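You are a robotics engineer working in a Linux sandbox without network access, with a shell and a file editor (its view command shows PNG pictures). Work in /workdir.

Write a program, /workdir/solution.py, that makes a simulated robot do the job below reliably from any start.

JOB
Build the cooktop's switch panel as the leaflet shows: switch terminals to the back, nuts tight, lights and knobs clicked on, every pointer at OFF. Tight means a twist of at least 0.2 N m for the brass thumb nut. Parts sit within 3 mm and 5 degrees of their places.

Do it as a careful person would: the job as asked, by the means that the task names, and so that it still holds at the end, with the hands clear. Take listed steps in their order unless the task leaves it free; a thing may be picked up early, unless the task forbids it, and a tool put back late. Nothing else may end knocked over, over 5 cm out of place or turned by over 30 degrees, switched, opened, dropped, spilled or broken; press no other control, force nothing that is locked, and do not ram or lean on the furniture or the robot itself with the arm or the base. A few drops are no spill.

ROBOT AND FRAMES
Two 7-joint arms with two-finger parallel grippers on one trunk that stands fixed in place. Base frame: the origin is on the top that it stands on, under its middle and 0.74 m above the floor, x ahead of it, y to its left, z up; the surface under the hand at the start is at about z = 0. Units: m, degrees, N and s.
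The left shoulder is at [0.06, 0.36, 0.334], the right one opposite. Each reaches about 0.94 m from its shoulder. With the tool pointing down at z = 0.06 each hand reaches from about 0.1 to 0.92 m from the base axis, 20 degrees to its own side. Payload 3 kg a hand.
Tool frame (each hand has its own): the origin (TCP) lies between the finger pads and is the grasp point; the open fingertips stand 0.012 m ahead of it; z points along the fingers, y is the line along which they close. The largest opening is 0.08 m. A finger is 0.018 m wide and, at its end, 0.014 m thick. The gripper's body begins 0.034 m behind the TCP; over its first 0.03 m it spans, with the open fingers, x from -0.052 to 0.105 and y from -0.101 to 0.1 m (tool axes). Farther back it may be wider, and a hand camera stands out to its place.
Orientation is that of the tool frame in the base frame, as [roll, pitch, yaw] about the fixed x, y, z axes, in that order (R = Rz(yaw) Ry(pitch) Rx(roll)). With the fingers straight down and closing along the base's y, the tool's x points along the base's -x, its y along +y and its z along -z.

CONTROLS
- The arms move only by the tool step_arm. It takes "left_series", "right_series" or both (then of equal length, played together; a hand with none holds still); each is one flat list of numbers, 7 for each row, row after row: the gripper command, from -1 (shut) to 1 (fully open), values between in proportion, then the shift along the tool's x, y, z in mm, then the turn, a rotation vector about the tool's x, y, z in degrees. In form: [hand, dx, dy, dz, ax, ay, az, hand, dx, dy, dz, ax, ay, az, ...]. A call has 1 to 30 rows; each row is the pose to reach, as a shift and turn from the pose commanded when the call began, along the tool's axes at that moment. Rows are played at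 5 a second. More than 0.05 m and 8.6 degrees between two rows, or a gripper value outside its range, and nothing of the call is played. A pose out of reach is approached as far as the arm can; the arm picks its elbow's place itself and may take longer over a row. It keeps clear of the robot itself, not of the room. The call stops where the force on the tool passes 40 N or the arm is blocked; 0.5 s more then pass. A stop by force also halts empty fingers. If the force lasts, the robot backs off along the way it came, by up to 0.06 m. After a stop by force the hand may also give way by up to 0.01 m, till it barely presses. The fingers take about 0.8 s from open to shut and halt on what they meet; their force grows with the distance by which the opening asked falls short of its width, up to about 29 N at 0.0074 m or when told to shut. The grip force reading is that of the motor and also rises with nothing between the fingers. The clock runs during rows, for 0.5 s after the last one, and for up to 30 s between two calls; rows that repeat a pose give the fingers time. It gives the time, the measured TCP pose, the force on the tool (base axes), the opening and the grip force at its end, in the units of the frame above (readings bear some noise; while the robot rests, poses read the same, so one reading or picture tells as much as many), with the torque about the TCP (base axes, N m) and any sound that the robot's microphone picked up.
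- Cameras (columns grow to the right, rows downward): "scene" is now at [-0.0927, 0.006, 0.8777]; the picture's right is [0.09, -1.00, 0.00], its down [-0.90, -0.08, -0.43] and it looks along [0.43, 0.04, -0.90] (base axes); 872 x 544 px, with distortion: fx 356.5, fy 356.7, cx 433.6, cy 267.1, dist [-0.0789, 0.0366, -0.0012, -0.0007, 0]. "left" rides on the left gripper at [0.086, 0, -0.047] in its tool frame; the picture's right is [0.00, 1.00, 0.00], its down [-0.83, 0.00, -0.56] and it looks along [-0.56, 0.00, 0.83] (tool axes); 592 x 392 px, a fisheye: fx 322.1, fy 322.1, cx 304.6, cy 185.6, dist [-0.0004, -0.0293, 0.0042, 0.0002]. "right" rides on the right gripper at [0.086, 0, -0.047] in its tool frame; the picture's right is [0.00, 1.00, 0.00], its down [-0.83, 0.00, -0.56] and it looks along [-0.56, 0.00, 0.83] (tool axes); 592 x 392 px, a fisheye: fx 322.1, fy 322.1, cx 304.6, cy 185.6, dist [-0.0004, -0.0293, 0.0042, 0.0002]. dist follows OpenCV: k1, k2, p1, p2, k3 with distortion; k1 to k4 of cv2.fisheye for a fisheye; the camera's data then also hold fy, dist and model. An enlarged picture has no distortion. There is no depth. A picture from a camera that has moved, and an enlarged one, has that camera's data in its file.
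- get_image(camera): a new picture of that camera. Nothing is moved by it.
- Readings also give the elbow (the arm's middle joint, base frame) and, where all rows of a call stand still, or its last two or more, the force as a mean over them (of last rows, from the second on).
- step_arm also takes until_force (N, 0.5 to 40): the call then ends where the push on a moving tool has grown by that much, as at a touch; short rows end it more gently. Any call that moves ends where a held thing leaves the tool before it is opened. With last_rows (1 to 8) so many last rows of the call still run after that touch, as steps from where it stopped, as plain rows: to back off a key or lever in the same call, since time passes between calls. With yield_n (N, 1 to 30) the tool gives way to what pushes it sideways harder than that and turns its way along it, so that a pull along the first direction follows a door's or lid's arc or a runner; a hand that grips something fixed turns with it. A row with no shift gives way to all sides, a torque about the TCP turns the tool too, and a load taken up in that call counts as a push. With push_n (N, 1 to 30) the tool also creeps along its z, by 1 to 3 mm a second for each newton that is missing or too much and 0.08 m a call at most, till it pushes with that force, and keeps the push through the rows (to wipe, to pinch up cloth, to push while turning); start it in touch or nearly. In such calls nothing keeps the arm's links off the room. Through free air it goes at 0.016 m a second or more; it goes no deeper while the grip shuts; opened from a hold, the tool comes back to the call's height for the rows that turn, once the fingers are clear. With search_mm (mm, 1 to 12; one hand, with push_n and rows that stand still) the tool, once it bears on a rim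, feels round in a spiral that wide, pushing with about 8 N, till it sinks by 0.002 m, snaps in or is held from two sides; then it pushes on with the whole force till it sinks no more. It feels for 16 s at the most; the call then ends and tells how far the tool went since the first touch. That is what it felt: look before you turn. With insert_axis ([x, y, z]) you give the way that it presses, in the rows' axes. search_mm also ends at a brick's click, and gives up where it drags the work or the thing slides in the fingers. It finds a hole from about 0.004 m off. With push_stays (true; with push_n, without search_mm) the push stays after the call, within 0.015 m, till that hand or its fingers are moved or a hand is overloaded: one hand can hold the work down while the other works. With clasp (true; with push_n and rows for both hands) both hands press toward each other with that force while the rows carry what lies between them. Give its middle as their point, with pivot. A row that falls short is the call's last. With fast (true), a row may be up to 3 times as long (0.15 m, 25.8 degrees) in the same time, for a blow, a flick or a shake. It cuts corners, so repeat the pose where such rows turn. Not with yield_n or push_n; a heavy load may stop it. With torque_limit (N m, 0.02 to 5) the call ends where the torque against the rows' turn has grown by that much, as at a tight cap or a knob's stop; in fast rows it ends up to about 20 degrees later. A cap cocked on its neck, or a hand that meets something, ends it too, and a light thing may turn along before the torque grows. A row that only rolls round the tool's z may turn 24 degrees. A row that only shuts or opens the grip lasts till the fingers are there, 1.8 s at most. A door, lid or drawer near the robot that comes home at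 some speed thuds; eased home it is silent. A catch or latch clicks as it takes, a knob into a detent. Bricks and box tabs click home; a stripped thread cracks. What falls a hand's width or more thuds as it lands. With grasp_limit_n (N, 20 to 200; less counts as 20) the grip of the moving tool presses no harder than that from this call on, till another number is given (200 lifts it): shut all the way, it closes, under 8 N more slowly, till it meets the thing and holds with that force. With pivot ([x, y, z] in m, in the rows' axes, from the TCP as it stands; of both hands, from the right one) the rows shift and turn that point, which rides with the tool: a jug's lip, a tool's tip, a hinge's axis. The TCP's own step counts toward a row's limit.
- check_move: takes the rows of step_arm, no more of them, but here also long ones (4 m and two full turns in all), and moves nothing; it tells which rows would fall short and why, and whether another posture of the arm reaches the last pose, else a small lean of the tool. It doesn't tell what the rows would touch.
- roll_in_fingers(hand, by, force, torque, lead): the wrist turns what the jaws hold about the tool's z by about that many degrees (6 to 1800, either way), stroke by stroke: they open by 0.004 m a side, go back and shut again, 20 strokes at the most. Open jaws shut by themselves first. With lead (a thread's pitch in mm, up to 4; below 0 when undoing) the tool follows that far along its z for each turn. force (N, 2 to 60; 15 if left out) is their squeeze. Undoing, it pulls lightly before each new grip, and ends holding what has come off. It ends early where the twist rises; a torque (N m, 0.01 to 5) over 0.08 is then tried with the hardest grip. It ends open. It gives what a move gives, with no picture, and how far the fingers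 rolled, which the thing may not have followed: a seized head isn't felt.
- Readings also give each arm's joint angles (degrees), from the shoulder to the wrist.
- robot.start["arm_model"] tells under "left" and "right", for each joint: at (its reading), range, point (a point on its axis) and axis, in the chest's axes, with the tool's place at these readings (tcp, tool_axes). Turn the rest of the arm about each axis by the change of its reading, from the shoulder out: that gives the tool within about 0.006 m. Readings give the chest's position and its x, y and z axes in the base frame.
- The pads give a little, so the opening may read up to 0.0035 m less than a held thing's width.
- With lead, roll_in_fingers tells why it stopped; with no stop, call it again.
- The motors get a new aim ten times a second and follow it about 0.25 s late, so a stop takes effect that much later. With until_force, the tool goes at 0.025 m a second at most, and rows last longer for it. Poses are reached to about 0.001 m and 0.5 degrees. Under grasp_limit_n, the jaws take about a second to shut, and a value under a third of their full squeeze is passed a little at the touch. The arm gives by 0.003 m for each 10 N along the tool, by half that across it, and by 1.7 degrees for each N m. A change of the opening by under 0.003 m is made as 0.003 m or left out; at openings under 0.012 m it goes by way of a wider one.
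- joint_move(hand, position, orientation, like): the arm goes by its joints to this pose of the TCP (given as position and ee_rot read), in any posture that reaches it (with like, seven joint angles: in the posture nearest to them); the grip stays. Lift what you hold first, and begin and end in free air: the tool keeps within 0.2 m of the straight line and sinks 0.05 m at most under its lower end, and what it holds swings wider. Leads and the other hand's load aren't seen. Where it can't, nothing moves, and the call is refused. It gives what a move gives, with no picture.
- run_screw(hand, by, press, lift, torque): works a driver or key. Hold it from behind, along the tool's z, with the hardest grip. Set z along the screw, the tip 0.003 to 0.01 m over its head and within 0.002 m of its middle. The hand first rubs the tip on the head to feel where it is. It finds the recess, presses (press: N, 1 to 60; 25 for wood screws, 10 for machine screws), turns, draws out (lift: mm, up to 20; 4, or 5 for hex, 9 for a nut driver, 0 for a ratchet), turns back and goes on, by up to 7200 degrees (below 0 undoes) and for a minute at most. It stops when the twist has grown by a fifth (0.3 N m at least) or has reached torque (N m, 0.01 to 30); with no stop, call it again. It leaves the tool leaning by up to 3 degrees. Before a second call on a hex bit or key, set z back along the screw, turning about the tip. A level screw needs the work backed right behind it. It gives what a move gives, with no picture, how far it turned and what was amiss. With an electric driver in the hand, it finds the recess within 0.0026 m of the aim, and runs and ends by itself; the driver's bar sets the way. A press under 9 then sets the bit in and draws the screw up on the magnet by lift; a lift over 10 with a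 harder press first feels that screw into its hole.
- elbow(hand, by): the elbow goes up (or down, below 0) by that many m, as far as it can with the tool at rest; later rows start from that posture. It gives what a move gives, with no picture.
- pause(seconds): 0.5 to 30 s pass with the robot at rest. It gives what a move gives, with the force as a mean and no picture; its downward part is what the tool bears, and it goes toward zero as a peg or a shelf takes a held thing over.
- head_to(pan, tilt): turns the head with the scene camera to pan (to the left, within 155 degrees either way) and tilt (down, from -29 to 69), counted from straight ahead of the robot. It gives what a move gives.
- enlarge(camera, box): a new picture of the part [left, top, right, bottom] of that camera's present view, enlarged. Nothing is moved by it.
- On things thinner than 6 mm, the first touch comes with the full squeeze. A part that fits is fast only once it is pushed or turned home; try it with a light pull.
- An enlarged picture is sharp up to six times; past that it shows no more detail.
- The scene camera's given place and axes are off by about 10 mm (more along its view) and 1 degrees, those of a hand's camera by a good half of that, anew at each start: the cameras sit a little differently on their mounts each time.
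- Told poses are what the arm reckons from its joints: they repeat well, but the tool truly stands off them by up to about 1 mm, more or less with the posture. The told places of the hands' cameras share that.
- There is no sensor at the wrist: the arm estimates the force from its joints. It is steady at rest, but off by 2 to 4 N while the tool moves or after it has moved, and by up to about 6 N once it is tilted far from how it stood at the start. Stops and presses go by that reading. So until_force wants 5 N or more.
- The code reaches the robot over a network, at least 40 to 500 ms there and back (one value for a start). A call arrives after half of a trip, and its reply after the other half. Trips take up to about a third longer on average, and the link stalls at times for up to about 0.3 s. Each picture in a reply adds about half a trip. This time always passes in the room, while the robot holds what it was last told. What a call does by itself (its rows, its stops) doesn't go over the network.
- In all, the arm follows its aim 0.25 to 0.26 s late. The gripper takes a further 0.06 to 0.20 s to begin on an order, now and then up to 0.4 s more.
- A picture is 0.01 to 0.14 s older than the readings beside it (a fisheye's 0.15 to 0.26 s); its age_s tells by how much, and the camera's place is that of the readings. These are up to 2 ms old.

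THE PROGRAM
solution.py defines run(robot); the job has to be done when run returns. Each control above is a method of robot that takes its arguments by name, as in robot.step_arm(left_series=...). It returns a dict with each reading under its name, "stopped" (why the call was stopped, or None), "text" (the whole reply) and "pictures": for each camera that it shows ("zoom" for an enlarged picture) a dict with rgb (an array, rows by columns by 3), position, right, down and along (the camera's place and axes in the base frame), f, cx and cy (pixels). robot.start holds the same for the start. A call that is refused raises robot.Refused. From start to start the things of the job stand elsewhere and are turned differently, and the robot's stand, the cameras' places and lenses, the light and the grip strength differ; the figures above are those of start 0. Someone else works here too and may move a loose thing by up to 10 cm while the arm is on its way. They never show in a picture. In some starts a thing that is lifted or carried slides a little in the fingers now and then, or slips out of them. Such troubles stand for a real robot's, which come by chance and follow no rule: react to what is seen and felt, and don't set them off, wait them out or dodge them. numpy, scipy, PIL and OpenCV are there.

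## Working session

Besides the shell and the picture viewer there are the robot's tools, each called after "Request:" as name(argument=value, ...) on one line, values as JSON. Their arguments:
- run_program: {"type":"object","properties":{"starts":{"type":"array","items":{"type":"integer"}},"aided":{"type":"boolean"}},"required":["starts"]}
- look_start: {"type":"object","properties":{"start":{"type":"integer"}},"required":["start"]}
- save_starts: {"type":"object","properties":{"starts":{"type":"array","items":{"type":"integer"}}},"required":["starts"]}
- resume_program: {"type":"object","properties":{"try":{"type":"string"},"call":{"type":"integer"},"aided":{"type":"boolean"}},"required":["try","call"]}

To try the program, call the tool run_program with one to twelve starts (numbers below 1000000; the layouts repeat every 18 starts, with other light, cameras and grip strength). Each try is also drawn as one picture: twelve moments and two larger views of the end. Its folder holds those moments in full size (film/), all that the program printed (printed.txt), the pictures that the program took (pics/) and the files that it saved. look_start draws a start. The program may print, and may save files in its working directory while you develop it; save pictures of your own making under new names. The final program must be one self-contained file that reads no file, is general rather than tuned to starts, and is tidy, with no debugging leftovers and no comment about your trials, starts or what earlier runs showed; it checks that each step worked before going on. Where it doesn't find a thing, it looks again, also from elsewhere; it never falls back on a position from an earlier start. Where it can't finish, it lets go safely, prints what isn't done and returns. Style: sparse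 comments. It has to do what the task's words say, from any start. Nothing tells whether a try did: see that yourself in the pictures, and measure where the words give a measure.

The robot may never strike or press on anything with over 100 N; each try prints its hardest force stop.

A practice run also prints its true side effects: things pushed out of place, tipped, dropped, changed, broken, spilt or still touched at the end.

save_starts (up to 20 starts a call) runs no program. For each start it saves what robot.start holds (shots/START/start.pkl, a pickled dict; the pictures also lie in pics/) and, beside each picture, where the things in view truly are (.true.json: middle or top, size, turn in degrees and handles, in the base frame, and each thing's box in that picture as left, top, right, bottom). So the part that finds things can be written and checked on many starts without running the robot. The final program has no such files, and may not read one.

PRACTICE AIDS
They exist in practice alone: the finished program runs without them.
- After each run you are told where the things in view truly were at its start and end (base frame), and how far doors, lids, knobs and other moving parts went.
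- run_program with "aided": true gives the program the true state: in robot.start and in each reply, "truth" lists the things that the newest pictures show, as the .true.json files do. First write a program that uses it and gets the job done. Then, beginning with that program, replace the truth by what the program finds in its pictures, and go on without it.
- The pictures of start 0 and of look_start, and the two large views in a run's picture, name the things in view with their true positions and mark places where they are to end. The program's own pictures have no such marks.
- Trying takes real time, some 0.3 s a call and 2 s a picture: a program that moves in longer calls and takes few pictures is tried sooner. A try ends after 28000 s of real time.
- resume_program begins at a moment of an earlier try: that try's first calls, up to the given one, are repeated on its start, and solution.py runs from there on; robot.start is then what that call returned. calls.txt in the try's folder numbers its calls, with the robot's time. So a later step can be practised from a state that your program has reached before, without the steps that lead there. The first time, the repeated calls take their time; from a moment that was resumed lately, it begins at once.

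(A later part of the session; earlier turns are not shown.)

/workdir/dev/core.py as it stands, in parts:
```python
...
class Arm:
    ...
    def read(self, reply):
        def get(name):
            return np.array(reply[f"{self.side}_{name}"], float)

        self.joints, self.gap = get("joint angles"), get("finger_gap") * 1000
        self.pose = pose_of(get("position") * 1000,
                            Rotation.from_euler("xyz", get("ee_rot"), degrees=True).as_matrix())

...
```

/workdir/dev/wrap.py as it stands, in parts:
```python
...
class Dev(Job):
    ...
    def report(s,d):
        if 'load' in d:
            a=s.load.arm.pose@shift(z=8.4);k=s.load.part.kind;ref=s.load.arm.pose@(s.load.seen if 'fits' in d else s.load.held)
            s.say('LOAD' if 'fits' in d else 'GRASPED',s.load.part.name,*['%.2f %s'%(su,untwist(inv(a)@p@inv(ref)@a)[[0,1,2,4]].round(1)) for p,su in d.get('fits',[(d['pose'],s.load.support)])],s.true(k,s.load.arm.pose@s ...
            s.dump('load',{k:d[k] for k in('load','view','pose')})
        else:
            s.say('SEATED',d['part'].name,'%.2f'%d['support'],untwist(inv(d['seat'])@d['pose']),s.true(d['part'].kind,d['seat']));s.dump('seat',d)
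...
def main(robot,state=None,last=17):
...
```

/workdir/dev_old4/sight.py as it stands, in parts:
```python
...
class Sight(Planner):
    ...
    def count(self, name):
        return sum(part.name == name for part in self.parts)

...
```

```bash
cd /workdir; cat dev/job.py
```

```text
from sight import *


# ---------------------------------------------------------------- assembly

class Step:
    """A part's seat in the panel's frame.

    Heights over the seat: rise, where the part is still clear; stop, where the hand lets go, within slack.
    """

    def __init__(self, name, seat, rise, stop, slack):
        self.name, self.kind, self.seat = name, KINDS[name], shift(*seat)
        self.rise, self.stop, self.slack = rise, stop, slack

    def __str__(self):
        return f"the {self.name} at {self.seat[1, 3]:+.0f} mm"


STEPS = ([Step(f"{colour} switch", (0, y, 15.1), 14, 0, 2) for colour, y in zip(["brown", "white"] * 2, SEATS)]
         + [Step("plate", (0, 0, 41.7), 29, 0, 1.5)]
         + [Step("nut", (0, y, 44.7), 17, 6, 2.5) for y in POSTS]
         + [Step(f"{colour} light", (17, y, 44.7), 18, 8.5, 2) for colour, y in LAMPS.items()]
         + [Step("ring", (0, y, 44.7), 26, 0, 1.3) for y in SEATS]
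         + [Step("knob", (0, y, 54), 17, 1.3, 3) for y in SEATS])
RUN_DOWN = 2200  # the turn that takes a nut from the start of its thread to the plate
TORQUE = 0.28


class Load:
    """A part in a hand: held is its pose in the tool's frame; staging, if any, where it is to be put down."""

    def __init__(self, arm, part, grasp):
        self.arm, self.part, self.grasp, self.held = arm, part, grasp, inv(grasp.pose)
        self.gap = self.seen = self.support = self.staging = None
        self.failures = 0

    def __enter__(self):
        self.before = self.arm.body
        self.arm.bear(carry(self.held, self.part.kind.cloud[::5]))

    def __exit__(self, *_):
        self.arm.body = self.before

    def attitude(self):
        """The cost and the pose at the origin in which the hand best leaves the part on the bench."""
        kind = self.part.kind
        if not self.part.stray and kind is not LIGHT:
            return 0, np.eye(4)
        options = []
        for lean in range(-40, 60, 5):
            tool = DOWN @ turn("y", lean)
            pose = tool @ self.held
            height = -carry(pose, kind.cloud)[:, 2].min()
            fall = max(1 - height - hand_height(tool, self.grasp.width + 7), 0)
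            options.append((4 * kind.unrest(pose) + 12 * fall + abs(lean), shift(*-pose[:2, 3], height + fall) @ pose))
        return min(options, key=lambda option: option[0])


class Job(Sight):
    def __init__(self, robot):
        super().__init__(robot)
        self.load = self.placed = None
        self.lost, self.doubts = {}, []

    def seat(self, arm, step):
        return self.panels.get(arm.side, self.panel.pose) @ step.seat

    # Choosing

    def way_to_seat(self, load, step, cloud):
        ways = []
        with load:
            for yaw in range(0, 360, 15 if load.part.kind is LYING_LIGHT else 30) if step.kind.symmetric else [0]:
                goal = self.seat(load.arm, step) @ shift(z=step.stop) @ turn("z", yaw)
                tool = goal @ inv(load.held @ load.part.kind.body)
                ways.append(self.way_to(load.arm, tool, load.grasp.width + 7, cloud, step.rise - step.stop))
        return cheapest(ways)

    def pickups(self, part, fitting, bound):
        """Loads and the ways to them, as long as their cost can be under a bound."""
        clouds = {True: self.cloud(part), False: self.cloud()}
        grasps = [(grasp.cost + (not fitting) * Load(None, part, grasp).attitude()[0], grasp)
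                  for grasp in part.grasps() if grasp.fits >= fitting]
        for cost, grasp in sorted(grasps, key=lambda entry: entry[0]):
            for arm in self.arms if cost < bound() else ():
                way = self.way_to(arm, part.pose @ grasp.pose, grasp.opening, clouds[grasp.fits])
                if way:
                    way.cost += cost
                    yield Load(arm, part, grasp), way

    def direct(self, parts, step):
        """The easiest way to take one of the parts straight to its seat: cost, load and way to it."""
        best, seats = (np.inf, None, None), {}
        for part in parts:
            for load, way in self.pickups(part, True, lambda: best[0]):
                if way.cost < best[0]:
                    key = (load.arm, part.kind, None if part.kind.symmetric else load.grasp)
                    if key not in seats:
                        seats[key] = self.way_to_seat(load, step, self.cloud(part))
                    if seats[key] and way.cost + seats[key].cost < best[0]:
                        best = (way.cost + seats[key].cost, load, way)
        return best

    def free_spots(self, part):
        """Spots of the open bench, the handiest first."""
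        spots = carry(self.panel.pose, area((-200, 200), (-500, 400), 0, 40))
        room = cKDTree(self.cloud(part)[:, :2]).query(spots[:, :2])[0] - norm(part.kind.half)
        reach = np.array([norm(spots[:, :2] - arm.shoulder[:2], axis=1) for arm in self.arms])
        cost = (0.3 * norm(spots[:, :2] - part.spot, axis=1) + 0.2 * norm(spots[:, :2] - self.panel.spot, axis=1)
                + abs(reach - 470).min(0) + 2 * np.maximum(100 - room, 0))
        usable = (room > 30) & (reach.min(0) > 220) & (norm(spots, axis=1) > 200)
        return spots[usable][np.argsort(cost[usable])][:30]

    def way_to_bench(self, load, pose):
        with load:
            return self.way_to(load.arm, pose @ inv(load.held), load.grasp.width + 7, self.cloud(load.part))

    def stagings(self, load):
        """Poses in which the load can be put down, and the ways there."""
        attitude = load.attitude()[1]
        for spot in self.free_spots(load.part):
            poses = [shift(*spot) @ turn("z", yaw) @ attitude for yaw in range(0, 360, 45)]
            ways = [(pose, way) for pose in poses for way in [self.way_to_bench(load, pose)] if way]
            yield from sorted(ways, key=lambda entry: entry[1].cost)[:4]

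    def indirect(self, parts, step):
        """A load that is to be put down on the open bench to be grasped anew, and the way to it."""
        pickups = []
        for part in parts:
            for pickup in self.pickups(part, False, lambda: min([way.cost for _, way in pickups] + [np.inf]) + 25):
                pickups.append(pickup)
        for load, way in sorted(pickups, key=lambda pickup: pickup[1].cost)[:8]:
            costs = []
            for pose, down in itertools.islice(self.stagings(load), 12):
                again = load.part.stray or load.part.kind is LIGHT
                onward = 0 if again else self.direct([Part(load.part.kind, pose)], step)[0]
                costs.append((onward + down.cost + 4 * len(costs), pose))
            cost, load.staging = min(costs, key=lambda entry: entry[0], default=(np.inf, None))
            if cost < np.inf:
                return load, way
        return None, None

    # Handling

    def look_again(self, load, way):
        """Looks at a part from above it; gives the way's poses as they follow from that."""
        arm, part, grasp = load.arm, load.part, load.grasp
        name, expected, radius = part.name, part.pose, 130 if part.kind is PLATE else 80
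        self.grip(arm, 80)
        if part not in self.note(self.look(arm, expected[:3, 3], (radius, radius, 15)), part.spot, radius + 40):
            self.lose(part, expected)
            raise Trouble(f"the {name} is not where it was")
        tool = part.pose @ grasp.pose
        if part.name != name or max(apart(way.poses[-1], tool)) > 12:
            raise Trouble(f"the {name} lies otherwise than thought")
        poses = [shift(*(pose - way.poses[-1])[:3, 3]) @ tool for pose in way.poses]
        if not (self.hand_clear(poses, grasp.opening, self.cloud(part)) and self.reachable(arm, poses[1:])):
            if max(apart(way.poses[-1], tool)) < 2:
                self.barred.append(way)
            raise Trouble(f"the way to the {name} is not clear")
        return poses

    def pick(self, load, way):
        arm, part, grasp = load.arm, load.part, load.grasp
        self.prepare(arm, part)
        self.enter(way)
        poses = way.poses if part.stray else self.look_again(load, way)
        self.grip(arm, grasp.opening)
        arm.retreat = poses[1::-1]
        if self.glide(arm, poses[1]) and self.glide(arm, poses[2], speed=25, until_force=10):
            self.grip(arm, 0)
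        if abs(arm.gap + 1 - grasp.width) > (4 if part.stray else 2.5):
            self.grip(arm, grasp.opening)
            self.barred.append(way)
            if part.stray:
                self.lose(part, part.pose)
            raise Trouble(f"the fingers did not get hold of the {part.name}")
        load.held[[0, 2], 3] = (inv(arm.pose) @ part.pose)[[0, 2], 3]
        self.load, load.gap = load, arm.gap
        self.parts.remove(part)
        if part.kind is PLATE and not part.stray and part.pose[2, 3] > 8:
            self.parts.append(Part(REST, shift(z=-16) @ part.pose, fixed=True))
        load.__enter__()
        view = self.see_load()
        pose, load.support = fit([view], part.kind, part.pose, (3, 1, 2, 1, 2, 1), arm.pose @ shift(z=8.4))
        load.seen = inv(arm.pose) @ pose
        self.report(locals())
        self.glide(arm, poses[1], speed=60)

    def lose(self, part, pose):
        self.parts = [other for other in self.parts if other is not part]
        self.lost[part.name] = pose

    def feel(self):
        load = self.load
        if abs(load.arm.gap - load.gap) > 3:
            raise Trouble(f"the {load.part.name} slipped out of the fingers")

    def see_load(self):
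        arm, kind = self.load.arm, self.load.part.kind
        radius = min(norm(kind.half) + 12, 110)
        return self.look(arm, carry(arm.pose @ self.load.held, kind.centre), (radius, radius, min(radius, 30)))

    def check_load(self):
        """Measures how the part has slid in the fingers since the last look; gives the distance."""
        self.feel()
        load, tool, view = self.load, self.load.arm.pose, self.see_load()
        freedoms = [(1, 0.6, 1, 0, 0, 0), (6, 0.6, 10, 0, 0, 0), (6, 0.6, 10, 0, 20, 0)]
        fits = [fit([view], load.part.kind, tool @ load.seen, freedom, tool @ shift(z=8.4)) for freedom in freedoms]
        handicaps = (0, 0.06, 0.1 if load.part.kind is PLATE else 0.35)
        pose, support = fits[np.argmax(np.subtract([support for _, support in fits], handicaps))]
        slide = twist(untwist(inv(tool) @ pose @ inv(load.seen)) * [1, 0, 1, 1, 1, 1])
        self.report(locals())
        if support < 0.5 * load.support:
            load.part.stray = True
            raise Trouble(f"the {load.part.name} sits askew in the fingers")
        length, angle = apart(load.held, slide @ load.held)
        if max(length, angle) > 0.8:
            load.held, load.seen = slide @ load.held, slide @ load.seen
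        if angle > 5:
            raise Trouble(f"the {load.part.name} has turned in the fingers")
        return length

    def report(self, a): pass

    def bring(self, way):
        """Carries the load to the way: low and level if the arm can, so that it cannot fall far."""
        arm, other = way.arm, self.other(way.arm)
        self.feel()
        if self.parking(other, way.poses[-1][:3, 3]) is not other.joints:
            self.withdraw(arm)
            self.make_room(way)
        line = self.low_line(way, min(norm(self.load.part.kind.half), 35))
        if line:
            arm.retreat = []
            if not self.glide(arm, *line, speed=120):
                self.barred.append(way)
                raise Trouble(f"the {arm.side} arm was stopped on its way")
        else:
            self.withdraw(arm)
            self.enter(way)
        arm.retreat = way.poses[1::-1]

    def release(self):
        arm = self.load.arm
        self.grip(arm, self.load.grasp.width + 8)
        arm.bear([])
        self.load = None
        self.withdraw(arm)

    def set_down(self):
        load, part = self.load, self.load.part
        pose = load.staging
        way = pose is not None and self.way_to_bench(load, pose)
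        if not way:
            pose, way = next(self.stagings(load), (None, None))
        if not way:
            raise Trouble(f"there is no room to put the {part.name} down")
        self.bring(way)
        self.glide(load.arm, way.poses[1], shift(z=12) @ way.poses[2], speed=60)
        self.glide(load.arm, shift(z=-3) @ way.poses[2], speed=15, until_force=5)
        self.feel()
        if part.stray or part.kind is LIGHT:
            self.lose(part, pose)
        else:
            part.pose = pose
            self.parts.append(part)
        self.release()

    def lower(self, step, goal):
        """Feeds the part in, feeling for the seat if it stops short."""
        load, arm = self.load, self.load.arm

        def short():
            return (arm.pose @ load.held)[2, 3] - goal[2, 3] > step.slack

        tool = goal @ inv(load.held)
        if not self.glide(arm, shift(z=step.rise - step.stop) @ tool, speed=60):
            raise Trouble(f"the hand did not get over the seat of {step}")
        self.glide(arm, shift(z=0 if step.kind is LIGHT else -1.5) @ tool, speed=12, until_force=6)
        if short() and self.check_load() > 2.5 and short():
            raise Trouble(f"{step} slid on its way in")
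        for _ in range(2):
            if short():
                self.press(arm, 8, search_mm=4, insert_axis=(-arm.aim[2, :3]).tolist())
        self.feel()
        if short():
            raise Trouble(f"{step} did not go in")

    def twist_home(self, arm):
        """Turns a nut with the hardest grip till the pads slip; True if it took the torque."""
        for _ in range(3):
            self.glide(arm, arm.aim @ turn("z", -45))
            end = arm.aim @ turn("z", 45)
            self.grip(arm, 0)
            tight = not self.glide(arm, end, speed=25, torque_limit=TORQUE) and "torque" in self.stopped
            self.glide(arm, end, speed=60, torque_limit=2 * TORQUE)
            self.grip(arm, 38)
            if tight:
                return True
        return False

    def roll(self, arm, angle, **options):
        """Rolls the nut in the fingers; gives how far."""
        reply = self.call("roll_in_fingers", hand=arm.side, by=angle, **options)
        arm.aim, arm.opening = arm.pose, arm.gap
        return abs(reply.get("fingers rolled") or 0)

    def tighten(self, step):
        """Runs the nut down and makes it tight; one that jams early or never bites is undone again."""
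        load, arm = self.load, self.load.arm
        rolled, felt = 0, False
        for _ in range(9):
            height = max(step.stop - rolled / 360, 0) + load.grasp.pose[2, 3]
            self.grip(arm, 38)
            self.glide(arm, pose_of(carry(self.seat(arm, step), (0, 0, height)), arm.aim[:3, :3]), speed=15)
            if (felt or rolled >= RUN_DOWN) and self.twist_home(arm):
                if rolled > 0.7 * RUN_DOWN:
                    return
                break
            rolled += self.roll(arm, min(max(RUN_DOWN - rolled, 360), 1800), lead=1, torque=0.15)
            felt = bool(self.stopped)
        rolled = min(rolled, RUN_DOWN) + 360
        for _ in range(4):
            rolled -= self.roll(arm, -min(max(rolled, 30), 1800), lead=-1, force=40)
            if rolled < 30 or arm.gap < load.gap + 2:
                break
        self.grip(arm, 0)
        load.part.stray = True
        raise Trouble(f"{step} did not get tight")

    def push_home(self, arm):
        self.press(arm, 30, rows=10)
        if not self.snapped:
            self.glide(arm, shift(z=-4) @ arm.aim, speed=5, until_force=8)
            self.glide(arm, shift(z=-12) @ arm.aim, speed=5, until_force=34)

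    def place(self, step):
        load, arm = self.load, self.load.arm
        way = self.way_to_seat(load, step, self.cloud())
        load.failures += 1
        if not way:
            raise Trouble(f"the {arm.side} arm does not get to the seat of {step}")
        self.bring(way)
        goal, self.snapped = way.poses[-1] @ load.held, False
        self.check_load()
        self.lower(step, goal)
        if step.kind is NUT:
            self.tighten(step)
        if step.kind is KNOB:
            self.push_home(arm)
        self.placed = Part(step.kind, self.panel.pose @ step.seat, load.part.colour, fixed=True)
        self.parts.append(self.placed)
        self.release()

    def click(self, step):
        """Presses the placed part home with shut fingers."""
        cloud, touch = self.cloud(self.placed), shift(z=step.kind.height + 12) @ DOWN
        way = cheapest(self.way_to(arm, self.seat(arm, step) @ turn("z", yaw) @ touch, 0, cloud, 16)
                       for arm in self.arms if arm.side in self.panels for yaw in ANY_YAW)
        if not way:
            raise Trouble(f"no hand gets to {step}")
        self.enter(way)
        self.barred.append(way)
        self.grip(way.arm, 0)
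        way.arm.retreat = way.poses[1::-1]
        self.glide(way.arm, way.poses[1])
        self.glide(way.arm, way.poses[2], speed=15, until_force=5)
        self.push_home(way.arm)
        self.withdraw(way.arm)

    def confirm(self, step):
        """Checks by eye that the placed part sits in its seat."""
        part, kind = self.placed, step.kind
        arm = min(self.arms, key=lambda arm: norm(arm.pose[:2, 3] - part.spot))
        seat = self.seat(arm, step)

        def seated(pose):
            off = inv(seat) @ pose
            return norm(off[:3, 3]) < 2.8 and (tilt(off) < 8 if kind.symmetric else apart(seat, pose)[1] < 4.5)

        self.grip(arm, 80)
        radius = min(norm(kind.half) + 12, 130)
        with contextlib.suppress(Trouble):
            view = self.look(arm, carry(seat, kind.centre), (radius, radius, 20))
            view.screens += [solid for other in self.parts if other.fixed and other not in (part, self.panel)
                             for solid in other.solids if solid.vertices()[:, 2].max() > seat[2, 3] + 5]
            pose, support = fit([view], kind, seat, leeway(kind, 2.5, 5))
            self.report(locals())
            if support > 0.4 and seated(pose):
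                return
        self.parts.remove(part)
        found = self.examine(step.name, carry(seat, kind.centre), seat)
        if seated(found.pose) if found else kind is NUT or self.snapped:
            self.parts = [other for other in self.parts if other is not found] + [part]
            return
        self.placed, self.lost[step.name] = None, seat
        raise Trouble(f"{step} does not sit right")

    def recover(self):
        """Gets the hands clear after a mishap."""
        load = self.load
        if load and abs(load.arm.gap - load.gap) > 3:
            self.lose(load.part, load.arm.pose @ load.held)
            self.release()
        for arm in self.arms:
            self.withdraw(arm)

    def take(self, step):
        def loose():
            return [part for part in self.parts if part.name == step.name and not part.fixed]

        if self.missing(step.name) and (step.name in self.lost or not loose()):
            self.search(step.name, self.lost.pop(step.name, None))
        self.lost.pop(step.name, None)
        if not loose():
            raise LookupError(f"no {step.name} was found")
        strays = [part for part in loose() if part.stray]
        _, load, way = self.direct([] if strays else loose(), step)
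        if not load:
            load, way = self.indirect(strays or loose(), step)
        if not load:
            self.barred = []
            for part in strays or loose():
                self.lose(part, part.pose)
            raise Trouble(f"no way was found to take a {step.name}")
        self.pick(load, way)

    def do(self, step):
        self.barred, self.placed, presses = [], None, 0
        for _ in range(40):
            load = self.load
            try:
                if self.placed and step.kind in (LIGHT, KNOB) and not self.snapped and presses < 3:
                    presses += 1
                    self.click(step)
                elif self.placed:
                    self.confirm(step)
                    if step.kind in (LIGHT, KNOB) and not self.snapped:
                        self.doubts.append(f"{step} was not heard to click")
                    return
                elif not load:
                    presses = 0
                    self.take(step)
                elif load.staging is not None or load.part.stray or load.failures > 2:
                    self.set_down()
                else:
                    self.place(step)
            except Trouble as trouble:
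                print(f"Trying again: {trouble}.")
                with contextlib.suppress(Trouble):
                    self.recover()
        raise LookupError(f"{step} could not be fitted")

    def begin(self):
        unseen = self.orient()
        self.sweep(unseen[unseen[:, 0] > 90], list(NEEDED), 8)

    def finish(self):
        """Puts down what is still held, and takes the hands clear."""
        for action in (self.recover, self.set_down, self.release, self.stow):
            with contextlib.suppress(Trouble):
                if self.load or action in (self.recover, self.stow):
                    action()


def run(robot):
    job, left = Job(robot), list(STEPS)
    try:
        job.begin()
        while left:
            job.do(left[0])
            left.pop(0)
    except (Trouble, LookupError) as trouble:
        print(f"Giving up: {trouble}.")
    job.finish()
    for doubt in job.doubts:
        print(f"Not sure: {doubt}.")
    print("Not done: " + ", ".join(map(str, left)) + "." if left else "The switch panel is built.")
```

```bash
cd /workdir; cat dev/wrap.py dev/lg.py dev/show.py dev/t_plan.py dev/ov.py dev/mont.py; ls runs | tail -8
```

```text
import sys,pickle,time,os,glob,traceback;sys.path.insert(0,'/workdir/dev')
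import job,parts
from job import *
from tru import from_truth
np.set_printoptions(precision=2,suppress=True,linewidth=220)
ALL={n:k for n,k in vars(parts).items() if isinstance(k,Kind)}
def save(j,path):
    class P(pickle.Pickler):
        def persistent_id(s,o):
            if o is getattr(j,'robot',P): return 'robot'
            if isinstance(o,Kind): return next(n for n,k in ALL.items() if k is o)
            if isinstance(o,View): o.__dict__.pop('colours',None)
    P(open(path,'wb')).dump(vars(j) if isinstance(j,Job) else j)
def load(path,robot=0):
    class U(pickle.Unpickler):
        def persistent_load(s,i): return robot if i=='robot' else ALL[i]
    return U(open(path,'rb')).load()
class Dev(Job):
    n=0;clock=0;truth=None;k=0;troubles=0
    def log(s,*a): print('[%d %.0fs]'%(s.n,s.clock),*a,file=open('log.txt','a'))
    def call(s,control,**a):
        t=time.time();s.n+=1
        try: r=super().call(control,**a)
        except Trouble as e:
            s.n-=isinstance(e,Refusal);s.log('REFUSED' if isinstance(e,Refusal) else 'DROP',e,a.get('position') and np.array(a['position'])*1000,a.get('like') and np.round(a['like']),[x.pose[:3,3] for x in s.arms]);raise
        s.clock=r.get('clock',s.clock);s.truth=r.get('truth',s.truth)
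        arm=next((x for x in s.arms if a.get('hand')==x.side or x.side+'_series' in a),None)
        o={k:v for k,v in a.items() if 'series' not in k and k not in('position','orientation','like','hand')}
        if arm and control!='check_move':
            s.log(control,arm.side[0],o or '',arm.pose[:3,3].round(1),'gap %.1f'%arm.gap,'F',np.array(r[arm.side+'_ft_force']),'Tz',r[arm.side+'_torque'][2],(r['stopped'] or '')[:110].replace('the force on the tool changed by as much as was asked','TOUCH').split('; the comm')[0],
                  *[l for l in r['text'].split('\n') if 'heard' in l or 'slid' in l],'J%s'%arm.joints.round() if control=='joint_move' else '')
        elif control=='check_move':
            if 'fall short' in r['text']: s.log(control,r['text'][:300])
        else: s.log(control,o)
        if control=='roll_in_fingers': s.log('   rolled',r.get('fingers rolled'))
        if 'search_mm' in a: s.log('   TEXT',[l for l in r['text'].split('\n') if not l.startswith(('left_','right_','chest','head','clock'))])
        return r
    def true(s,kind,pose):
        if not s.truth: return ''
        T=[t for t in s.truth if kind.name in t['name']]
        if not T: return ''
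        mid=carry(pose,(*kind.middle,(kind.cloud[:,2].min()+kind.height)/2))
        t=min(T,key=lambda t:norm(np.array(t['centre'])*1000-mid))
        return 'true-est %s yaw %.1f'%((np.array(t['centre'])*1000-mid).round(1),(t['yaw']+90-heading(pose[:3,0])+180)%360-180)
    def say(s,*a): s.log('##',*a)
    def dump(s,tag,d):
        s.k+=1
        d={k:v for k,v in d.items() if k!='self'};v=d.get('view')
        if v is not None:
            import copy;v=d['view']=copy.copy(v);v.__dict__.pop('colours',None);v.smooth=None
        d["truth"]=s.truth;save(d,'%s_%04d.pkl'%(tag,s.n))
    def report(s,d):
        if 'load' in d:
            a=s.load.arm.pose@shift(z=8.4);k=s.load.part.kind;ref=s.load.arm.pose@(s.load.seen if 'fits' in d else s.load.held)
            s.say('LOAD' if 'fits' in d else 'GRASPED',s.load.part.name,*['%.2f %s'%(su,untwist(inv(a)@p@inv(ref)@a)[[0,1,2,4]].round(1)) for p,su in d.get('fits',[(d['pose'],s.load.support)])],s.true(k,s.load.arm.pose@s.load.held))
            s.dump('load',{k:d[k] for k in('load','view','pose')})
        else:
            s.say('SEATED',d['part'].name,'%.2f'%d['support'],untwist(inv(d['seat'])@d['pose']),s.true(d['part'].kind,d['seat']));s.dump('seat',d)
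    def pick(s,load,way):
        s.say('PICK',load.part.name,'stray'*load.part.stray,load.arm.side,load.part.spot,'cost %.0f'%way.cost,'' if load.staging is None else ('staging',load.staging[:2,3],'tilt %.0f'%tilt(load.staging)))
        return super().pick(load,way)
    def note(s,view,centre,radius):
        r=super().note(view,centre,radius)
        s.say('NOTE',*['| %s %s %.0f sc%.2f %s'%(p.name,p.pose[:3,3].round(),heading(p.pose[:3,0]),p.score,s.true(p.kind,p.pose) if view.screens and norm(p.spot-centre[:2])<25 else '') for p in r]);return r
    def prepare(s,arm,part=None):
        new=arm.side not in s.panels;super().prepare(arm,part)
        if new: s.say('CAL',arm.side,s.errors[arm.side],untwist(s.panels[arm.side]))
    def recover(s):
        s.troubles+=1
        if s.troubles>20: raise LookupError('too many troubles')
        s.say('RECOVER',sys.exc_info()[1]);return super().recover()
    def search(s,name,last):
        s.say('SEARCH',name,last is not None and last[:3,3]);s.checkpoint(s.index,'lost%d'%s.n);r=super().search(name,last);return r
    def sweep(s,spots,names,views,lost=False): return super().sweep(spots,names,min(views,6),lost)
    def locate(s,views,name,point,guess):
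        import copy
        V=[copy.copy(v) for v in views]
        for v in V: v.smooth=None;v.screens=list(v.screens)
        save(dict(views=V,name=name,point=point,guess=guess,parts=s.parts,scenery=s.scenery,panel=s.panel,leaflet=s.leaflet,arms=s.arms,truth=s.truth),'exam_%04d.pkl'%s.n)
        t=time.time();pose,sc=super().locate(views,name,point,guess)
        s.say('LOCATE',name,point.round(),len(views),'%.2f'%sc,pose is not None and (pose[:3,3].round(),'tilt %.0f'%tilt(pose)),'%.0fs'%(time.time()-t),s.truths(name));return pose,sc
    def truths(s,name): return [(t['centre'],t['tilt']) for t in s.truth or [] if KINDS[name].name in t['name'] and t['tilt']>5]
    def low_line(s,way,radius):
        r=super().low_line(way,radius);s.say('LINE',r and np.array([p[:3,3] for p in r[::len(r)//5+1]+r[-1:]]).round().astype(int).tolist());return r
    def checkpoint(s,i,tag=None):
        s.call('pause',seconds=0.5);s.index=i;save(s,'state_%s.pkl'%(tag or '%02d'%i));s.say('CHECKPOINT',i,'call',s.n,time.strftime('%H:%M:%S'))
def main(robot,state=None,last=17):
    j=Dev(robot)
    if state:
        vars(j).update(load(state,robot))
        for a in j.arms: a.read(robot.start)
    else: j.begin();j.checkpoint(0)
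    try:
        for i in range(j.index,last):
            j.do(STEPS[i]);j.checkpoint(i+1)
    except Exception as e: j.say(traceback.format_exc());print('FAILED',repr(e))
    print('done at',j.clock,j.doubts)
import sys,glob,re
# lg.py RUN FROM TO [width]: log lines of these calls, compact
f=glob.glob('/workdir/runs/%s*/log.txt'%sys.argv[1])[0];a,b=int(sys.argv[2]),int(sys.argv[3]);w=int(sys.argv[4]) if len(sys.argv)>4 else 200
for l in open(f):
    m=re.match(r'\[(\d+) ',l)
    if m and a<=int(m[1])<=b and 'enlarge' not in l:
        l=re.sub(r'\s+',' ',l).replace('[ ','[').replace('. ',' ').replace('.]',']').replace("'",'').replace('step_arm','st').replace('joint_move','jm').replace('until_force','uf')
        l=re.sub(r'insert_axis: \[[^]]*\]','',l);l=re.sub(r'stopped in row \d+ \(\w+ hand\): ','',l)
        if 'jm' in l: l=re.sub(r'F \[.*Tz \S+','',l)
        print(l[:w])
import sys;sys.path.insert(0,'/workdir/dev')
from wrap import *
from ov import *
def get(f):
    d=load(f);v=d['view'];v.smooth=cv2.GaussianBlur(v.rgb.astype(np.float32),(0,0),0.9);return d,v
if __name__=='__main__':
    ims=[]
    for f in sorted(sum([glob.glob('/workdir/runs/%s*/%s.pkl'%(sys.argv[1],p)) for p in sys.argv[4:]],[])):
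        d,v=get(f)
        if 'load' in f: ims.append(overlay(v,[(d['load'].part.kind,d['pose'])],f[-13:-4]))
        else: ims.append(overlay(v,[(d['part'].kind,d['pose'])],f[-13:-4]))
    mont(ims,int(sys.argv[2]),int(sys.argv[3]))
import sys,pickle,time,glob;sys.path.insert(0,'/workdir/dev')
from job import *
from tru import layout,from_truth
import multiprocessing as mp
PAN=pickle.load(open('/workdir/dev/panels.pkl','rb'))
class R:
    def __init__(s,n): s.start=pickle.load(open('/workdir/shots/%d/start.pkl'%n,'rb'))
def world(s):
    j=Job(R(s));L=layout(s)
    for f in glob.glob('/workdir/runs/02[78]*start%d/survey.pkl'%s):
        T={}
        for p,t in pickle.load(open(f,'rb'))[0]:
            for x in t: T[x['name'],tuple(x['centre'])]=x
        L+=[p for p in from_truth(T.values()) if all(norm(p.spot-q.spot)>10 for q in L)]
    pl=[p for p in L if p.kind is PLATE][0]
    pan,leaf=PAN[s][:2] if s in PAN else (shift(304,pl.spot[1]-15),shift(565,pl.spot[1]-15))
    j.panel=Part(PANEL,pan,fixed=True);j.parts=L+[j.panel];j.furnish(pan,leaf)
    j.parts+=[Part(HOLDER,shift(z=-20)@shift(*p.pose[:3,3])@shift(0,-22),fixed=True) for p in L if p.kind is LIGHT]
    for a in j.arms: a.joints=PARKED.copy();a.pose=a.aim=a.tool(PARKED);a.parked=True;j.panels[a.side]=pan
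    return j
def one(s):
    j=world(s);out=[];t0=time.time()
    for st in STEPS:
        P=[p for p in j.parts if p.name==st.name and not p.fixed];t=time.time()
        if not P: out.append('(no %s)'%st.name);continue
        c,load,way=j.direct(P,st);tag=''
        if not load:
            load,way=j.indirect(P,st);tag='*';c=way.cost if way else 0
        if not load: out.append('FAIL:%s@%s(%.0fs)'%(st.name,[p.spot.round().tolist() for p in P],time.time()-t));continue
        out.append('%s%s%s%.0f%s'%(st.kind.name[:2],tag,load.arm.side[0].upper(),c,'(%.0fs)'%(time.time()-t)*(time.time()-t>6)))
        a=load.arm;a.parked=False;j.other(a).parked=True;j.other(a).joints=PARKED.copy()
        j.parts.remove(load.part)
        if st.kind is PLATE: j.parts.append(Part(REST,shift(z=-16)@load.part.pose,fixed=True))
        j.parts.append(Part(st.kind,j.panel.pose@st.seat,load.part.colour,fixed=True))
        if st.kind is LIGHT:
            p=j.parts[-1];w=cheapest(j.way_to(arm,j.panel.pose@st.seat@turn('z',y)@shift(z=22.5)@DOWN,0,j.cloud(p),16) for arm in j.arms for y in ANY_YAW)
            if not w: out.append('NOPRESS')
    print(s,'y%.0f'%j.panel.spot[1],' '.join(out),'%.0fs'%(time.time()-t0),flush=True)
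if __name__=='__main__':
    mp.Pool(2).map(one,[int(a) for a in sys.argv[1:]] or range(18),1)
from view import *
from mont import mont
import pickle
np.set_printoptions(precision=2,suppress=True,linewidth=200)
def overlay(v,items,text=''):
    im=v.rgb[...,::-1].copy()
    for kind,pose in items:
        for u in v.outline(kind,pose)[1]: cv2.circle(im,tuple((u*16).astype(int)),20,(0,255,0),-1,16,4)
    cv2.putText(im,text,(4,24),0,.8,(255,0,255),2);return im
def patches(v,kind,pose):
    out=[]
    for l in kind.looks:
        k=Kind('',kind.solids,[(l[0],1,l[2])]);out.append(v.likeness(k,np.array([[*pose[:2,3],heading(pose[:3,0])]]),pose[2,3])[0])
    return np.array(out)
import sys,cv2,numpy as np,glob,os
def mont(files,cols,size,out='/workdir/pics/t.png'):
    ims=[]
    for f in files:
        im=cv2.imread(f) if isinstance(f,str) else f
        s=size/max(im.shape[:2]);im=cv2.resize(im,None,fx=s,fy=s,interpolation=cv2.INTER_AREA)
        if isinstance(f,str): cv2.putText(im,os.path.basename(f)[:-4],(4,16),0,.55,(0,255,0),1)
        ims.append(im)
    H=max(i.shape[0] for i in ims)
    ims=[cv2.copyMakeBorder(i,0,H-i.shape[0],0,size-i.shape[1],0) for i in ims]
    while len(ims)%cols: ims.append(np.zeros_like(ims[0]))
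    cv2.imwrite(out,np.vstack([np.hstack(ims[i:i+cols]) for i in range(0,len(ims),cols)]))
if __name__=='__main__':
    d=glob.glob('/workdir/runs/%s*'%sys.argv[1])[0]
    fs=[]
    for n in sys.argv[4:]: fs+=sorted(glob.glob(d+'/'+n+'.png'))
    mont(fs,int(sys.argv[2]),int(sys.argv[3]))
030_start3
031_start3
032_start1
032_start2
032_start4
032_start6
033_start6
034_start0
```

```bash
cd /workdir; sed -n 84,112p dev/sight.py; cat dev/tru.py; ls runs/034_start0 | head -30
```

```text
        along = np.clip(ways @ to_balls.T / (ways ** 2).sum(1)[:, None], 0, 1)
        return (norm(along[..., None] * ways[:, None] - to_balls, axis=2) < balls[:, 3] + 8).any(1)

    def vantage(self, arms, point, distance, yaws, best_lean=10):
        """The easiest way to point a hand at a point from a distance."""
        for leans in ((best_lean,), (-best_lean, 30), (45,)):
            ways = []
            for arm, yaw, lean in itertools.product(arms, yaws, leans):
                tool = shift(*point) @ turn("z", yaw) @ DOWN @ turn("y", lean) @ shift(z=-distance)
                way = arm.lowest(tool) > TRAVEL_FLOOR and self.way_along(arm, [tool])
                if way:
                    postures = [way.joints if a is arm else self.parking(a, tool[:3, 3]) for a in self.arms]
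                    if not self.blocked(carry(tool, (86, 0, -47)), np.array([point]), postures)[0]:
                        way.cost += 0.15 * abs(way.joints - arm.joints).max()
                        ways.append(way)
            if ways:
                return cheapest(ways)
        return None

    def correct(self, camera, sightings, pose, doubt):
        """Fits a camera's place on its mount, and the pose of what it saw, to traced edges."""
        def misfit(v):
            moved = pose @ shift(*v[6:8]) @ turn("z", v[8])
            return np.concatenate([v / doubt] + [view.misfit(traced, moved, view.told @ twist(v[:6]))
                                                 * 8 / np.sqrt(len(traced[0])) for view, traced in sightings])

        v = least_squares(misfit, np.r_[self.errors[camera], 0, 0, 0]).x
        self.errors[camera] = v[:6]
        return pose @ shift(*v[6:8]) @ turn("z", v[8])
from parts import *
import json,glob
def from_truth(things):
    out=[]
    for t in things:
        c=np.array(t['centre'])*1000;n=t['name'];Y=turn('z',t['yaw']+90);F=shift(c[0],c[1],0)@Y
        if 'switch' in n: out.append(Part(SWITCH,F@shift(-4.5,0,max(0,c[2]-26)),n.split()[0]))
        elif 'plate' in n: out.append(Part(PLATE,F@shift(z=c[2]-2)))
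        elif 'nut' in n: out.append(Part(NUT,F))
        elif 'ring' in n: out.append(Part(RING,F))
        elif 'knob' in n: out.append(Part(KNOB,F))
        elif 'light' in n:
            if c[2]>12: out.append(Part(LIGHT,F@shift(z=c[2]+1.75),n.split()[0]))
            else: out.append(Part(LYING_LIGHT,F@turn('z',90)@shift(-7),n.split()[0]))
    return out
def layout(s):
    T={}
    for f in glob.glob('/workdir/shots/%d/pics/*.true.json'%s):
        for t in json.load(open(f))['things']: T[t['name'],tuple(t['centre'])]=t
    return from_truth(T.values())
calls.txt
film
film.png
pics
printed.txt
probes.pkl
solution.py
```

```bash
cd /workdir; cat > dev/build.py <<'E'
import re,sys
out=[]
for n in 'core parts plan view sight job'.split():
    s=open('/workdir/dev/%s.py'%n).read()
    s=re.sub(r'^from \w+ import \*\n\n\n','',s,flags=re.M)
    s=re.sub(r'^ *self\.report\(locals\(\)\)\n','',s,flags=re.M)
    s=s.replace('    def report(self, a): pass\n\n','')
    out.append(s.rstrip('\n')+'\n')
s='\n\n'.join(out)
for i,l in enumerate(s.split('\n')):
    if len(l)>120: print('long',i+1,l[:60])
compile(s,'x','exec');open(sys.argv[1] if len(sys.argv)>1 else '/workdir/solution.py','w').write(s);print(s.count('\n'),'lines')
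E
cat > dev/dev.sh <<'E'
#!/bin/bash
# dev.sh [args of wrap.main]
printf "import sys; sys.path.insert(0,'/workdir/dev')\nimport wrap\ndef run(robot): wrap.main(robot$1)\n" > /workdir/solution.py
E
chmod +x dev/dev.sh; python dev/build.py /tmp/sol.py; dev/dev.sh; cat solution.py; python -m pyflakes /tmp/sol.py 2>&1 | head
```

```text
long 651                     grasps[-1].cost += 100 * abs(y[2]) + 5 *
long 1239         return (view.screens and part.kind is not HOLDER and
1840 lines
import sys; sys.path.insert(0,'/workdir/dev')
import wrap
def run(robot): wrap.main(robot)
python3.13: No module named pyflakes
```

Request:
run_program(starts=[0,1], aided=true)

```text
start 0: the program crashed; ended at 10 s after 11 calls; force stops 0; side effects: none; picture: runs/035_start0/film.png
truly, at the start (base frame, m): brown burner switch middle [0.207, 0.241, 0.026], turned -116.0 degrees; white burner switch middle [0.246, 0.351, 0.026], turned 112.0 degrees; brown burner switch middle [0.382, 0.298, 0.026], turned -73.0 degrees; white burner switch middle [0.397, 0.392, 0.026], turned -135.0 degrees; dial plate middle [0.408, 0.057, 0.018], turned -92.0 degrees; dial ring middle [0.226, -0.22, 0.005], turned -76.0 degrees; dial ring middle [0.263, -0.414, 0.005], turned 158.0 degrees; dial ring middle [0.15, -0.053, 0.005], turned -158.0 degrees; dial ring middle [0.385, -0.439, 0.005], turned -59.0 degrees; brass thumb nut middle [0.24, -0.295, 0.008], turned 20.0 degrees; brass thumb nut middle [0.336, -0.224, 0.008], turned 157.0 degrees; red pilot light middle [0.509, 0.352, 0.007], turned -89.0 degrees; orange pilot light middle [0.504, 0.239, 0.006], turned 20.0 degrees; burner knob middle [0.448, -0.207, 0.012], turned -97.0 degrees; burner knob middle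 [0.391, -0.324, 0.012], turned -101.0 degrees; burner knob middle [0.486, -0.088, 0.012], turned 73.0 degrees
truly, at the end (base frame, m): brown burner switch middle [0.207, 0.241, 0.026], turned -116.0 degrees; white burner switch middle [0.246, 0.351, 0.026], turned 112.0 degrees; brown burner switch middle [0.382, 0.298, 0.026], turned -73.0 degrees; white burner switch middle [0.397, 0.392, 0.026], turned -135.0 degrees; dial plate middle [0.408, 0.057, 0.018], turned -92.0 degrees; dial ring middle [0.226, -0.22, 0.005], turned -76.0 degrees; dial ring middle [0.263, -0.414, 0.005], turned 158.0 degrees; dial ring middle [0.15, -0.053, 0.005], turned -158.0 degrees; dial ring middle [0.385, -0.439, 0.005], turned -59.0 degrees; brass thumb nut middle [0.24, -0.295, 0.008], turned 20.0 degrees; brass thumb nut middle [0.336, -0.224, 0.008], turned 157.0 degrees; red pilot light middle [0.509, 0.352, 0.007], turned -89.0 degrees; orange pilot light middle [0.504, 0.239, 0.006], turned 20.0 degrees; burner knob middle [0.448, -0.207, 0.012], turned -97.0 degrees; burner knob middle [0.391, -0.324, 0.012], turned -101.0 degrees; burner knob middle [0.486, -0.088, 0.012], turned 73.0 degrees
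Traceback (most recent call last):
  File "solution.py", line 3, in run
    def run(robot): wrap.main(robot)
                    ~~~~~~~~~^^^^^^^
  File "/workdir/dev/wrap.py", line 92, in main
    else: j.begin();j.checkpoint(0)
          ~~~~~~~^^
  File "/workdir/dev/job.py", line 457, in begin
    unseen = self.orient()
  File "/workdir/dev/sight.py", line 182, in orient
    self.prepare(arms[0])
    ~~~~~~~~~~~~^^^^^^^^^
  File "/workdir/dev/wrap.py", line 66, in prepare
    new=arm.side not in s.panels;super().prepare(arm,part)
                                 ~~~~~~~~~~~~~~~^^^^^^^^^^
  File "/workdir/dev/sight.py", line 146, in prepare
    seen = self.calibrate(arm, self.panel)
  File "/workdir/dev/sight.py", line 121, in calibrate
    way = self.vantage([arm], carry(pose, (0, aside, 15)), (110, 190)[count % 2] if count else 270, [yaw])
  File "/workdir/dev/sight.py", line 96, in vantage
    if not self.blocked(carry(tool, (86, 0, -47)), np.array([point]), postures)[0]:
           ~~~~~~~~~~~~^^^^^^^^^^^^^^^^^^^^^^^^^^^^^^^^^^^^^^^^^^^^^^^^^^^^^^^^
  File "/workdir/dev/sight.py", line 81, in blocked
    balls = np.vstack([POLE[:8, 1:]] + [np.c_[arm.balls(joints), arm.body[:, 4]][arm.body[:, 0] < 7]
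ValueError: all the input array dimensions except for the concatenation axis must match exactly, but along dimension 1, the array at index 0 has size 5 and the array at index 1 has size 4

start 1: the program crashed; ended at 11 s after 11 calls; force stops 0; side effects: none; picture: runs/035_start1/film.png
truly, at the start (base frame, m): brown burner switch middle [0.303, 0.395, 0.026], turned -88.0 degrees; white burner switch middle [0.168, 0.486, 0.026], turned -91.0 degrees; brown burner switch middle [0.388, 0.382, 0.026], turned 160.0 degrees; white burner switch middle [0.32, 0.489, 0.026], turned 11.0 degrees; dial plate middle [0.407, 0.163, 0.018], turned -90.0 degrees; dial ring middle [0.51, 0.076, 0.005], turned 110.0 degrees; dial ring middle [0.183, -0.196, 0.005], turned 68.0 degrees; dial ring middle [0.403, -0.335, 0.005], turned -95.0 degrees; dial ring middle [0.171, 0.075, 0.005], turned 140.0 degrees; brass thumb nut middle [0.279, -0.306, 0.008], turned 173.0 degrees; brass thumb nut middle [0.282, -0.214, 0.008], turned -67.0 degrees; red pilot light middle [0.513, 0.463, 0.006], turned 5.0 degrees; orange pilot light middle [0.423, 0.484, 0.007], turned 169.0 degrees; burner knob middle [0.388, -0.103, 0.012], turned -143.0 degrees; burner knob middle [0.428, -0.193, 0.012], turned -68.0 degrees; burner knob middle [0.457, -0.106, 0.012], turned 143.0 degrees
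truly, at the end (base frame, m): brown burner switch middle [0.303, 0.395, 0.026], turned -88.0 degrees; white burner switch middle [0.168, 0.486, 0.026], turned -91.0 degrees; brown burner switch middle [0.388, 0.382, 0.026], turned 160.0 degrees; white burner switch middle [0.32, 0.489, 0.026], turned 11.0 degrees; dial plate middle [0.407, 0.163, 0.018], turned -90.0 degrees; dial ring middle [0.51, 0.076, 0.005], turned 110.0 degrees; dial ring middle [0.183, -0.196, 0.005], turned 68.0 degrees; dial ring middle [0.403, -0.335, 0.005], turned -95.0 degrees; dial ring middle [0.171, 0.075, 0.005], turned 140.0 degrees; brass thumb nut middle [0.279, -0.306, 0.008], turned 173.0 degrees; brass thumb nut middle [0.282, -0.214, 0.008], turned -67.0 degrees; red pilot light middle [0.513, 0.463, 0.006], turned 5.0 degrees; orange pilot light middle [0.423, 0.484, 0.007], turned 169.0 degrees; burner knob middle [0.388, -0.103, 0.012], turned -143.0 degrees; burner knob middle [0.428, -0.193, 0.012], turned -68.0 degrees; burner knob middle [0.457, -0.106, 0.012], turned 143.0 degrees
Traceback (most recent call last):
  File "solution.py", line 3, in run
    def run(robot): wrap.main(robot)
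                    ~~~~~~~~~^^^^^^^
  File "/workdir/dev/wrap.py", line 92, in main
    else: j.begin();j.checkpoint(0)
          ~~~~~~~^^
  File "/workdir/dev/job.py", line 457, in begin
    unseen = self.orient()
  File "/workdir/dev/sight.py", line 182, in orient
    self.prepare(arms[0])
    ~~~~~~~~~~~~^^^^^^^^^
  File "/workdir/dev/wrap.py", line 66, in prepare
    new=arm.side not in s.panels;super().prepare(arm,part)
                                 ~~~~~~~~~~~~~~~^^^^^^^^^^
  File "/workdir/dev/sight.py", line 146, in prepare
    seen = self.calibrate(arm, self.panel)
  File "/workdir/dev/sight.py", line 121, in calibrate
    way = self.vantage([arm], carry(pose, (0, aside, 15)), (110, 190)[count % 2] if count else 270, [yaw])
  File "/workdir/dev/sight.py", line 96, in vantage
    if not self.blocked(carry(tool, (86, 0, -47)), np.array([point]), postures)[0]:
           ~~~~~~~~~~~~^^^^^^^^^^^^^^^^^^^^^^^^^^^^^^^^^^^^^^^^^^^^^^^^^^^^^^^^
  File "/workdir/dev/sight.py", line 81, in blocked
    balls = np.vstack([POLE[:8, 1:]] + [np.c_[arm.balls(joints), arm.body[:, 4]][arm.body[:, 0] < 7]
ValueError: all the input array dimensions except for the concatenation axis must match exactly, but along dimension 1, the array at index 0 has size 5 and the array at index 1 has size 4
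```

```bash
cd /workdir; sed -i 's/POLE\[:8, 1:\]\]/POLE[:8, 1:5]]/' dev/sight.py; python - <<'E'
# crude undefined-name check
import ast,builtins,subprocess
subprocess.run('python dev/build.py /tmp/sol.py',shell=True)
src=open('/tmp/sol.py').read();t=ast.parse(src)
names={n.id for n in ast.walk(t) if isinstance(n,ast.Name) and isinstance(n.ctx,ast.Load)}
defs={n.id for n in ast.walk(t) if isinstance(n,ast.Name) and not isinstance(n.ctx,ast.Load)}|{n.name for n in ast.walk(t) if isinstance(n,(ast.FunctionDef,ast.ClassDef))}|{n.arg for n in ast.walk(t) if isinstance(n,ast.arg)}|{(a.asname or a.name) for n in ast.walk(t) if isinstance(n,(ast.Import,ast.ImportFrom)) for a in n.names}|set(dir(builtins))
print(names-defs, (defs-set(dir(builtins)))-names-{n.attr for n in ast.walk(t) if isinstance(n,ast.Attribute)})
sa={n.attr for n in ast.walk(t) if isinstance(n,ast.Attribute) and isinstance(n.value,ast.Name) and n.value.id in('self','arm','load','part','way','kind','step','grasp','view') and isinstance(n.ctx,ast.Load)}
sd={n.attr for n in ast.walk(t) if isinstance(n,ast.Attribute) and isinstance(n.ctx,ast.Store)}|defs
print(sa-sd)
E
```

```text
long 651                     grasps[-1].cost += 100 * abs(y[2]) + 5 *
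long 1239         return (view.screens and part.kind is not HOLDER and
1840 lines
{'trouble', 'refusal'} {'__exit__', '__str__', 'run', '_'}
set()
```

Request:
run_program(starts=[0], aided=true)

```text
start 0: the program ran to its end; ended at 121 s after 70 calls; force stops 0; side effects: none; picture: runs/036_start0/film.png
truly, at the start (base frame, m): brown burner switch middle [0.207, 0.241, 0.026], turned -116.0 degrees; white burner switch middle [0.246, 0.351, 0.026], turned 112.0 degrees; brown burner switch middle [0.382, 0.298, 0.026], turned -73.0 degrees; white burner switch middle [0.397, 0.392, 0.026], turned -135.0 degrees; dial plate middle [0.408, 0.057, 0.018], turned -92.0 degrees; dial ring middle [0.226, -0.22, 0.005], turned -76.0 degrees; dial ring middle [0.263, -0.414, 0.005], turned 158.0 degrees; dial ring middle [0.15, -0.053, 0.005], turned -158.0 degrees; dial ring middle [0.385, -0.439, 0.005], turned -59.0 degrees; brass thumb nut middle [0.24, -0.295, 0.008], turned 20.0 degrees; brass thumb nut middle [0.336, -0.224, 0.008], turned 157.0 degrees; red pilot light middle [0.509, 0.352, 0.007], turned -89.0 degrees; orange pilot light middle [0.504, 0.239, 0.006], turned 20.0 degrees; burner knob middle [0.448, -0.207, 0.012], turned -97.0 degrees; burner knob middle [0.391, -0.324, 0.012], turned -101.0 degrees; burner knob middle [0.486, -0.088, 0.012], turned 73.0 degrees
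truly, at the end (base frame, m): brown burner switch middle [0.207, 0.241, 0.026], turned -116.0 degrees; white burner switch middle [0.246, 0.351, 0.026], turned 112.0 degrees; brown burner switch middle [0.307, 0.134, 0.041], turned -90.0 degrees; white burner switch middle [0.397, 0.392, 0.026], turned -135.0 degrees; dial plate middle [0.408, 0.057, 0.018], turned -92.0 degrees; dial ring middle [0.226, -0.22, 0.005], turned -76.0 degrees; dial ring middle [0.263, -0.414, 0.005], turned 158.0 degrees; dial ring middle [0.15, -0.053, 0.005], turned -158.0 degrees; dial ring middle [0.385, -0.439, 0.005], turned -59.0 degrees; brass thumb nut middle [0.24, -0.295, 0.008], turned 20.0 degrees; brass thumb nut middle [0.336, -0.224, 0.008], turned 157.0 degrees; red pilot light middle [0.509, 0.352, 0.007], turned -89.0 degrees; orange pilot light middle [0.504, 0.239, 0.006], turned 20.0 degrees; burner knob middle [0.448, -0.207, 0.012], turned -97.0 degrees; burner knob middle [0.391, -0.324, 0.012], turned -101.0 degrees; burner knob middle [0.486, -0.088, 0.012], turned 73.0 degrees
FAILED AttributeError("Can't get local object 'Job.confirm.<locals>.seated'")
done at 120.5 []
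```

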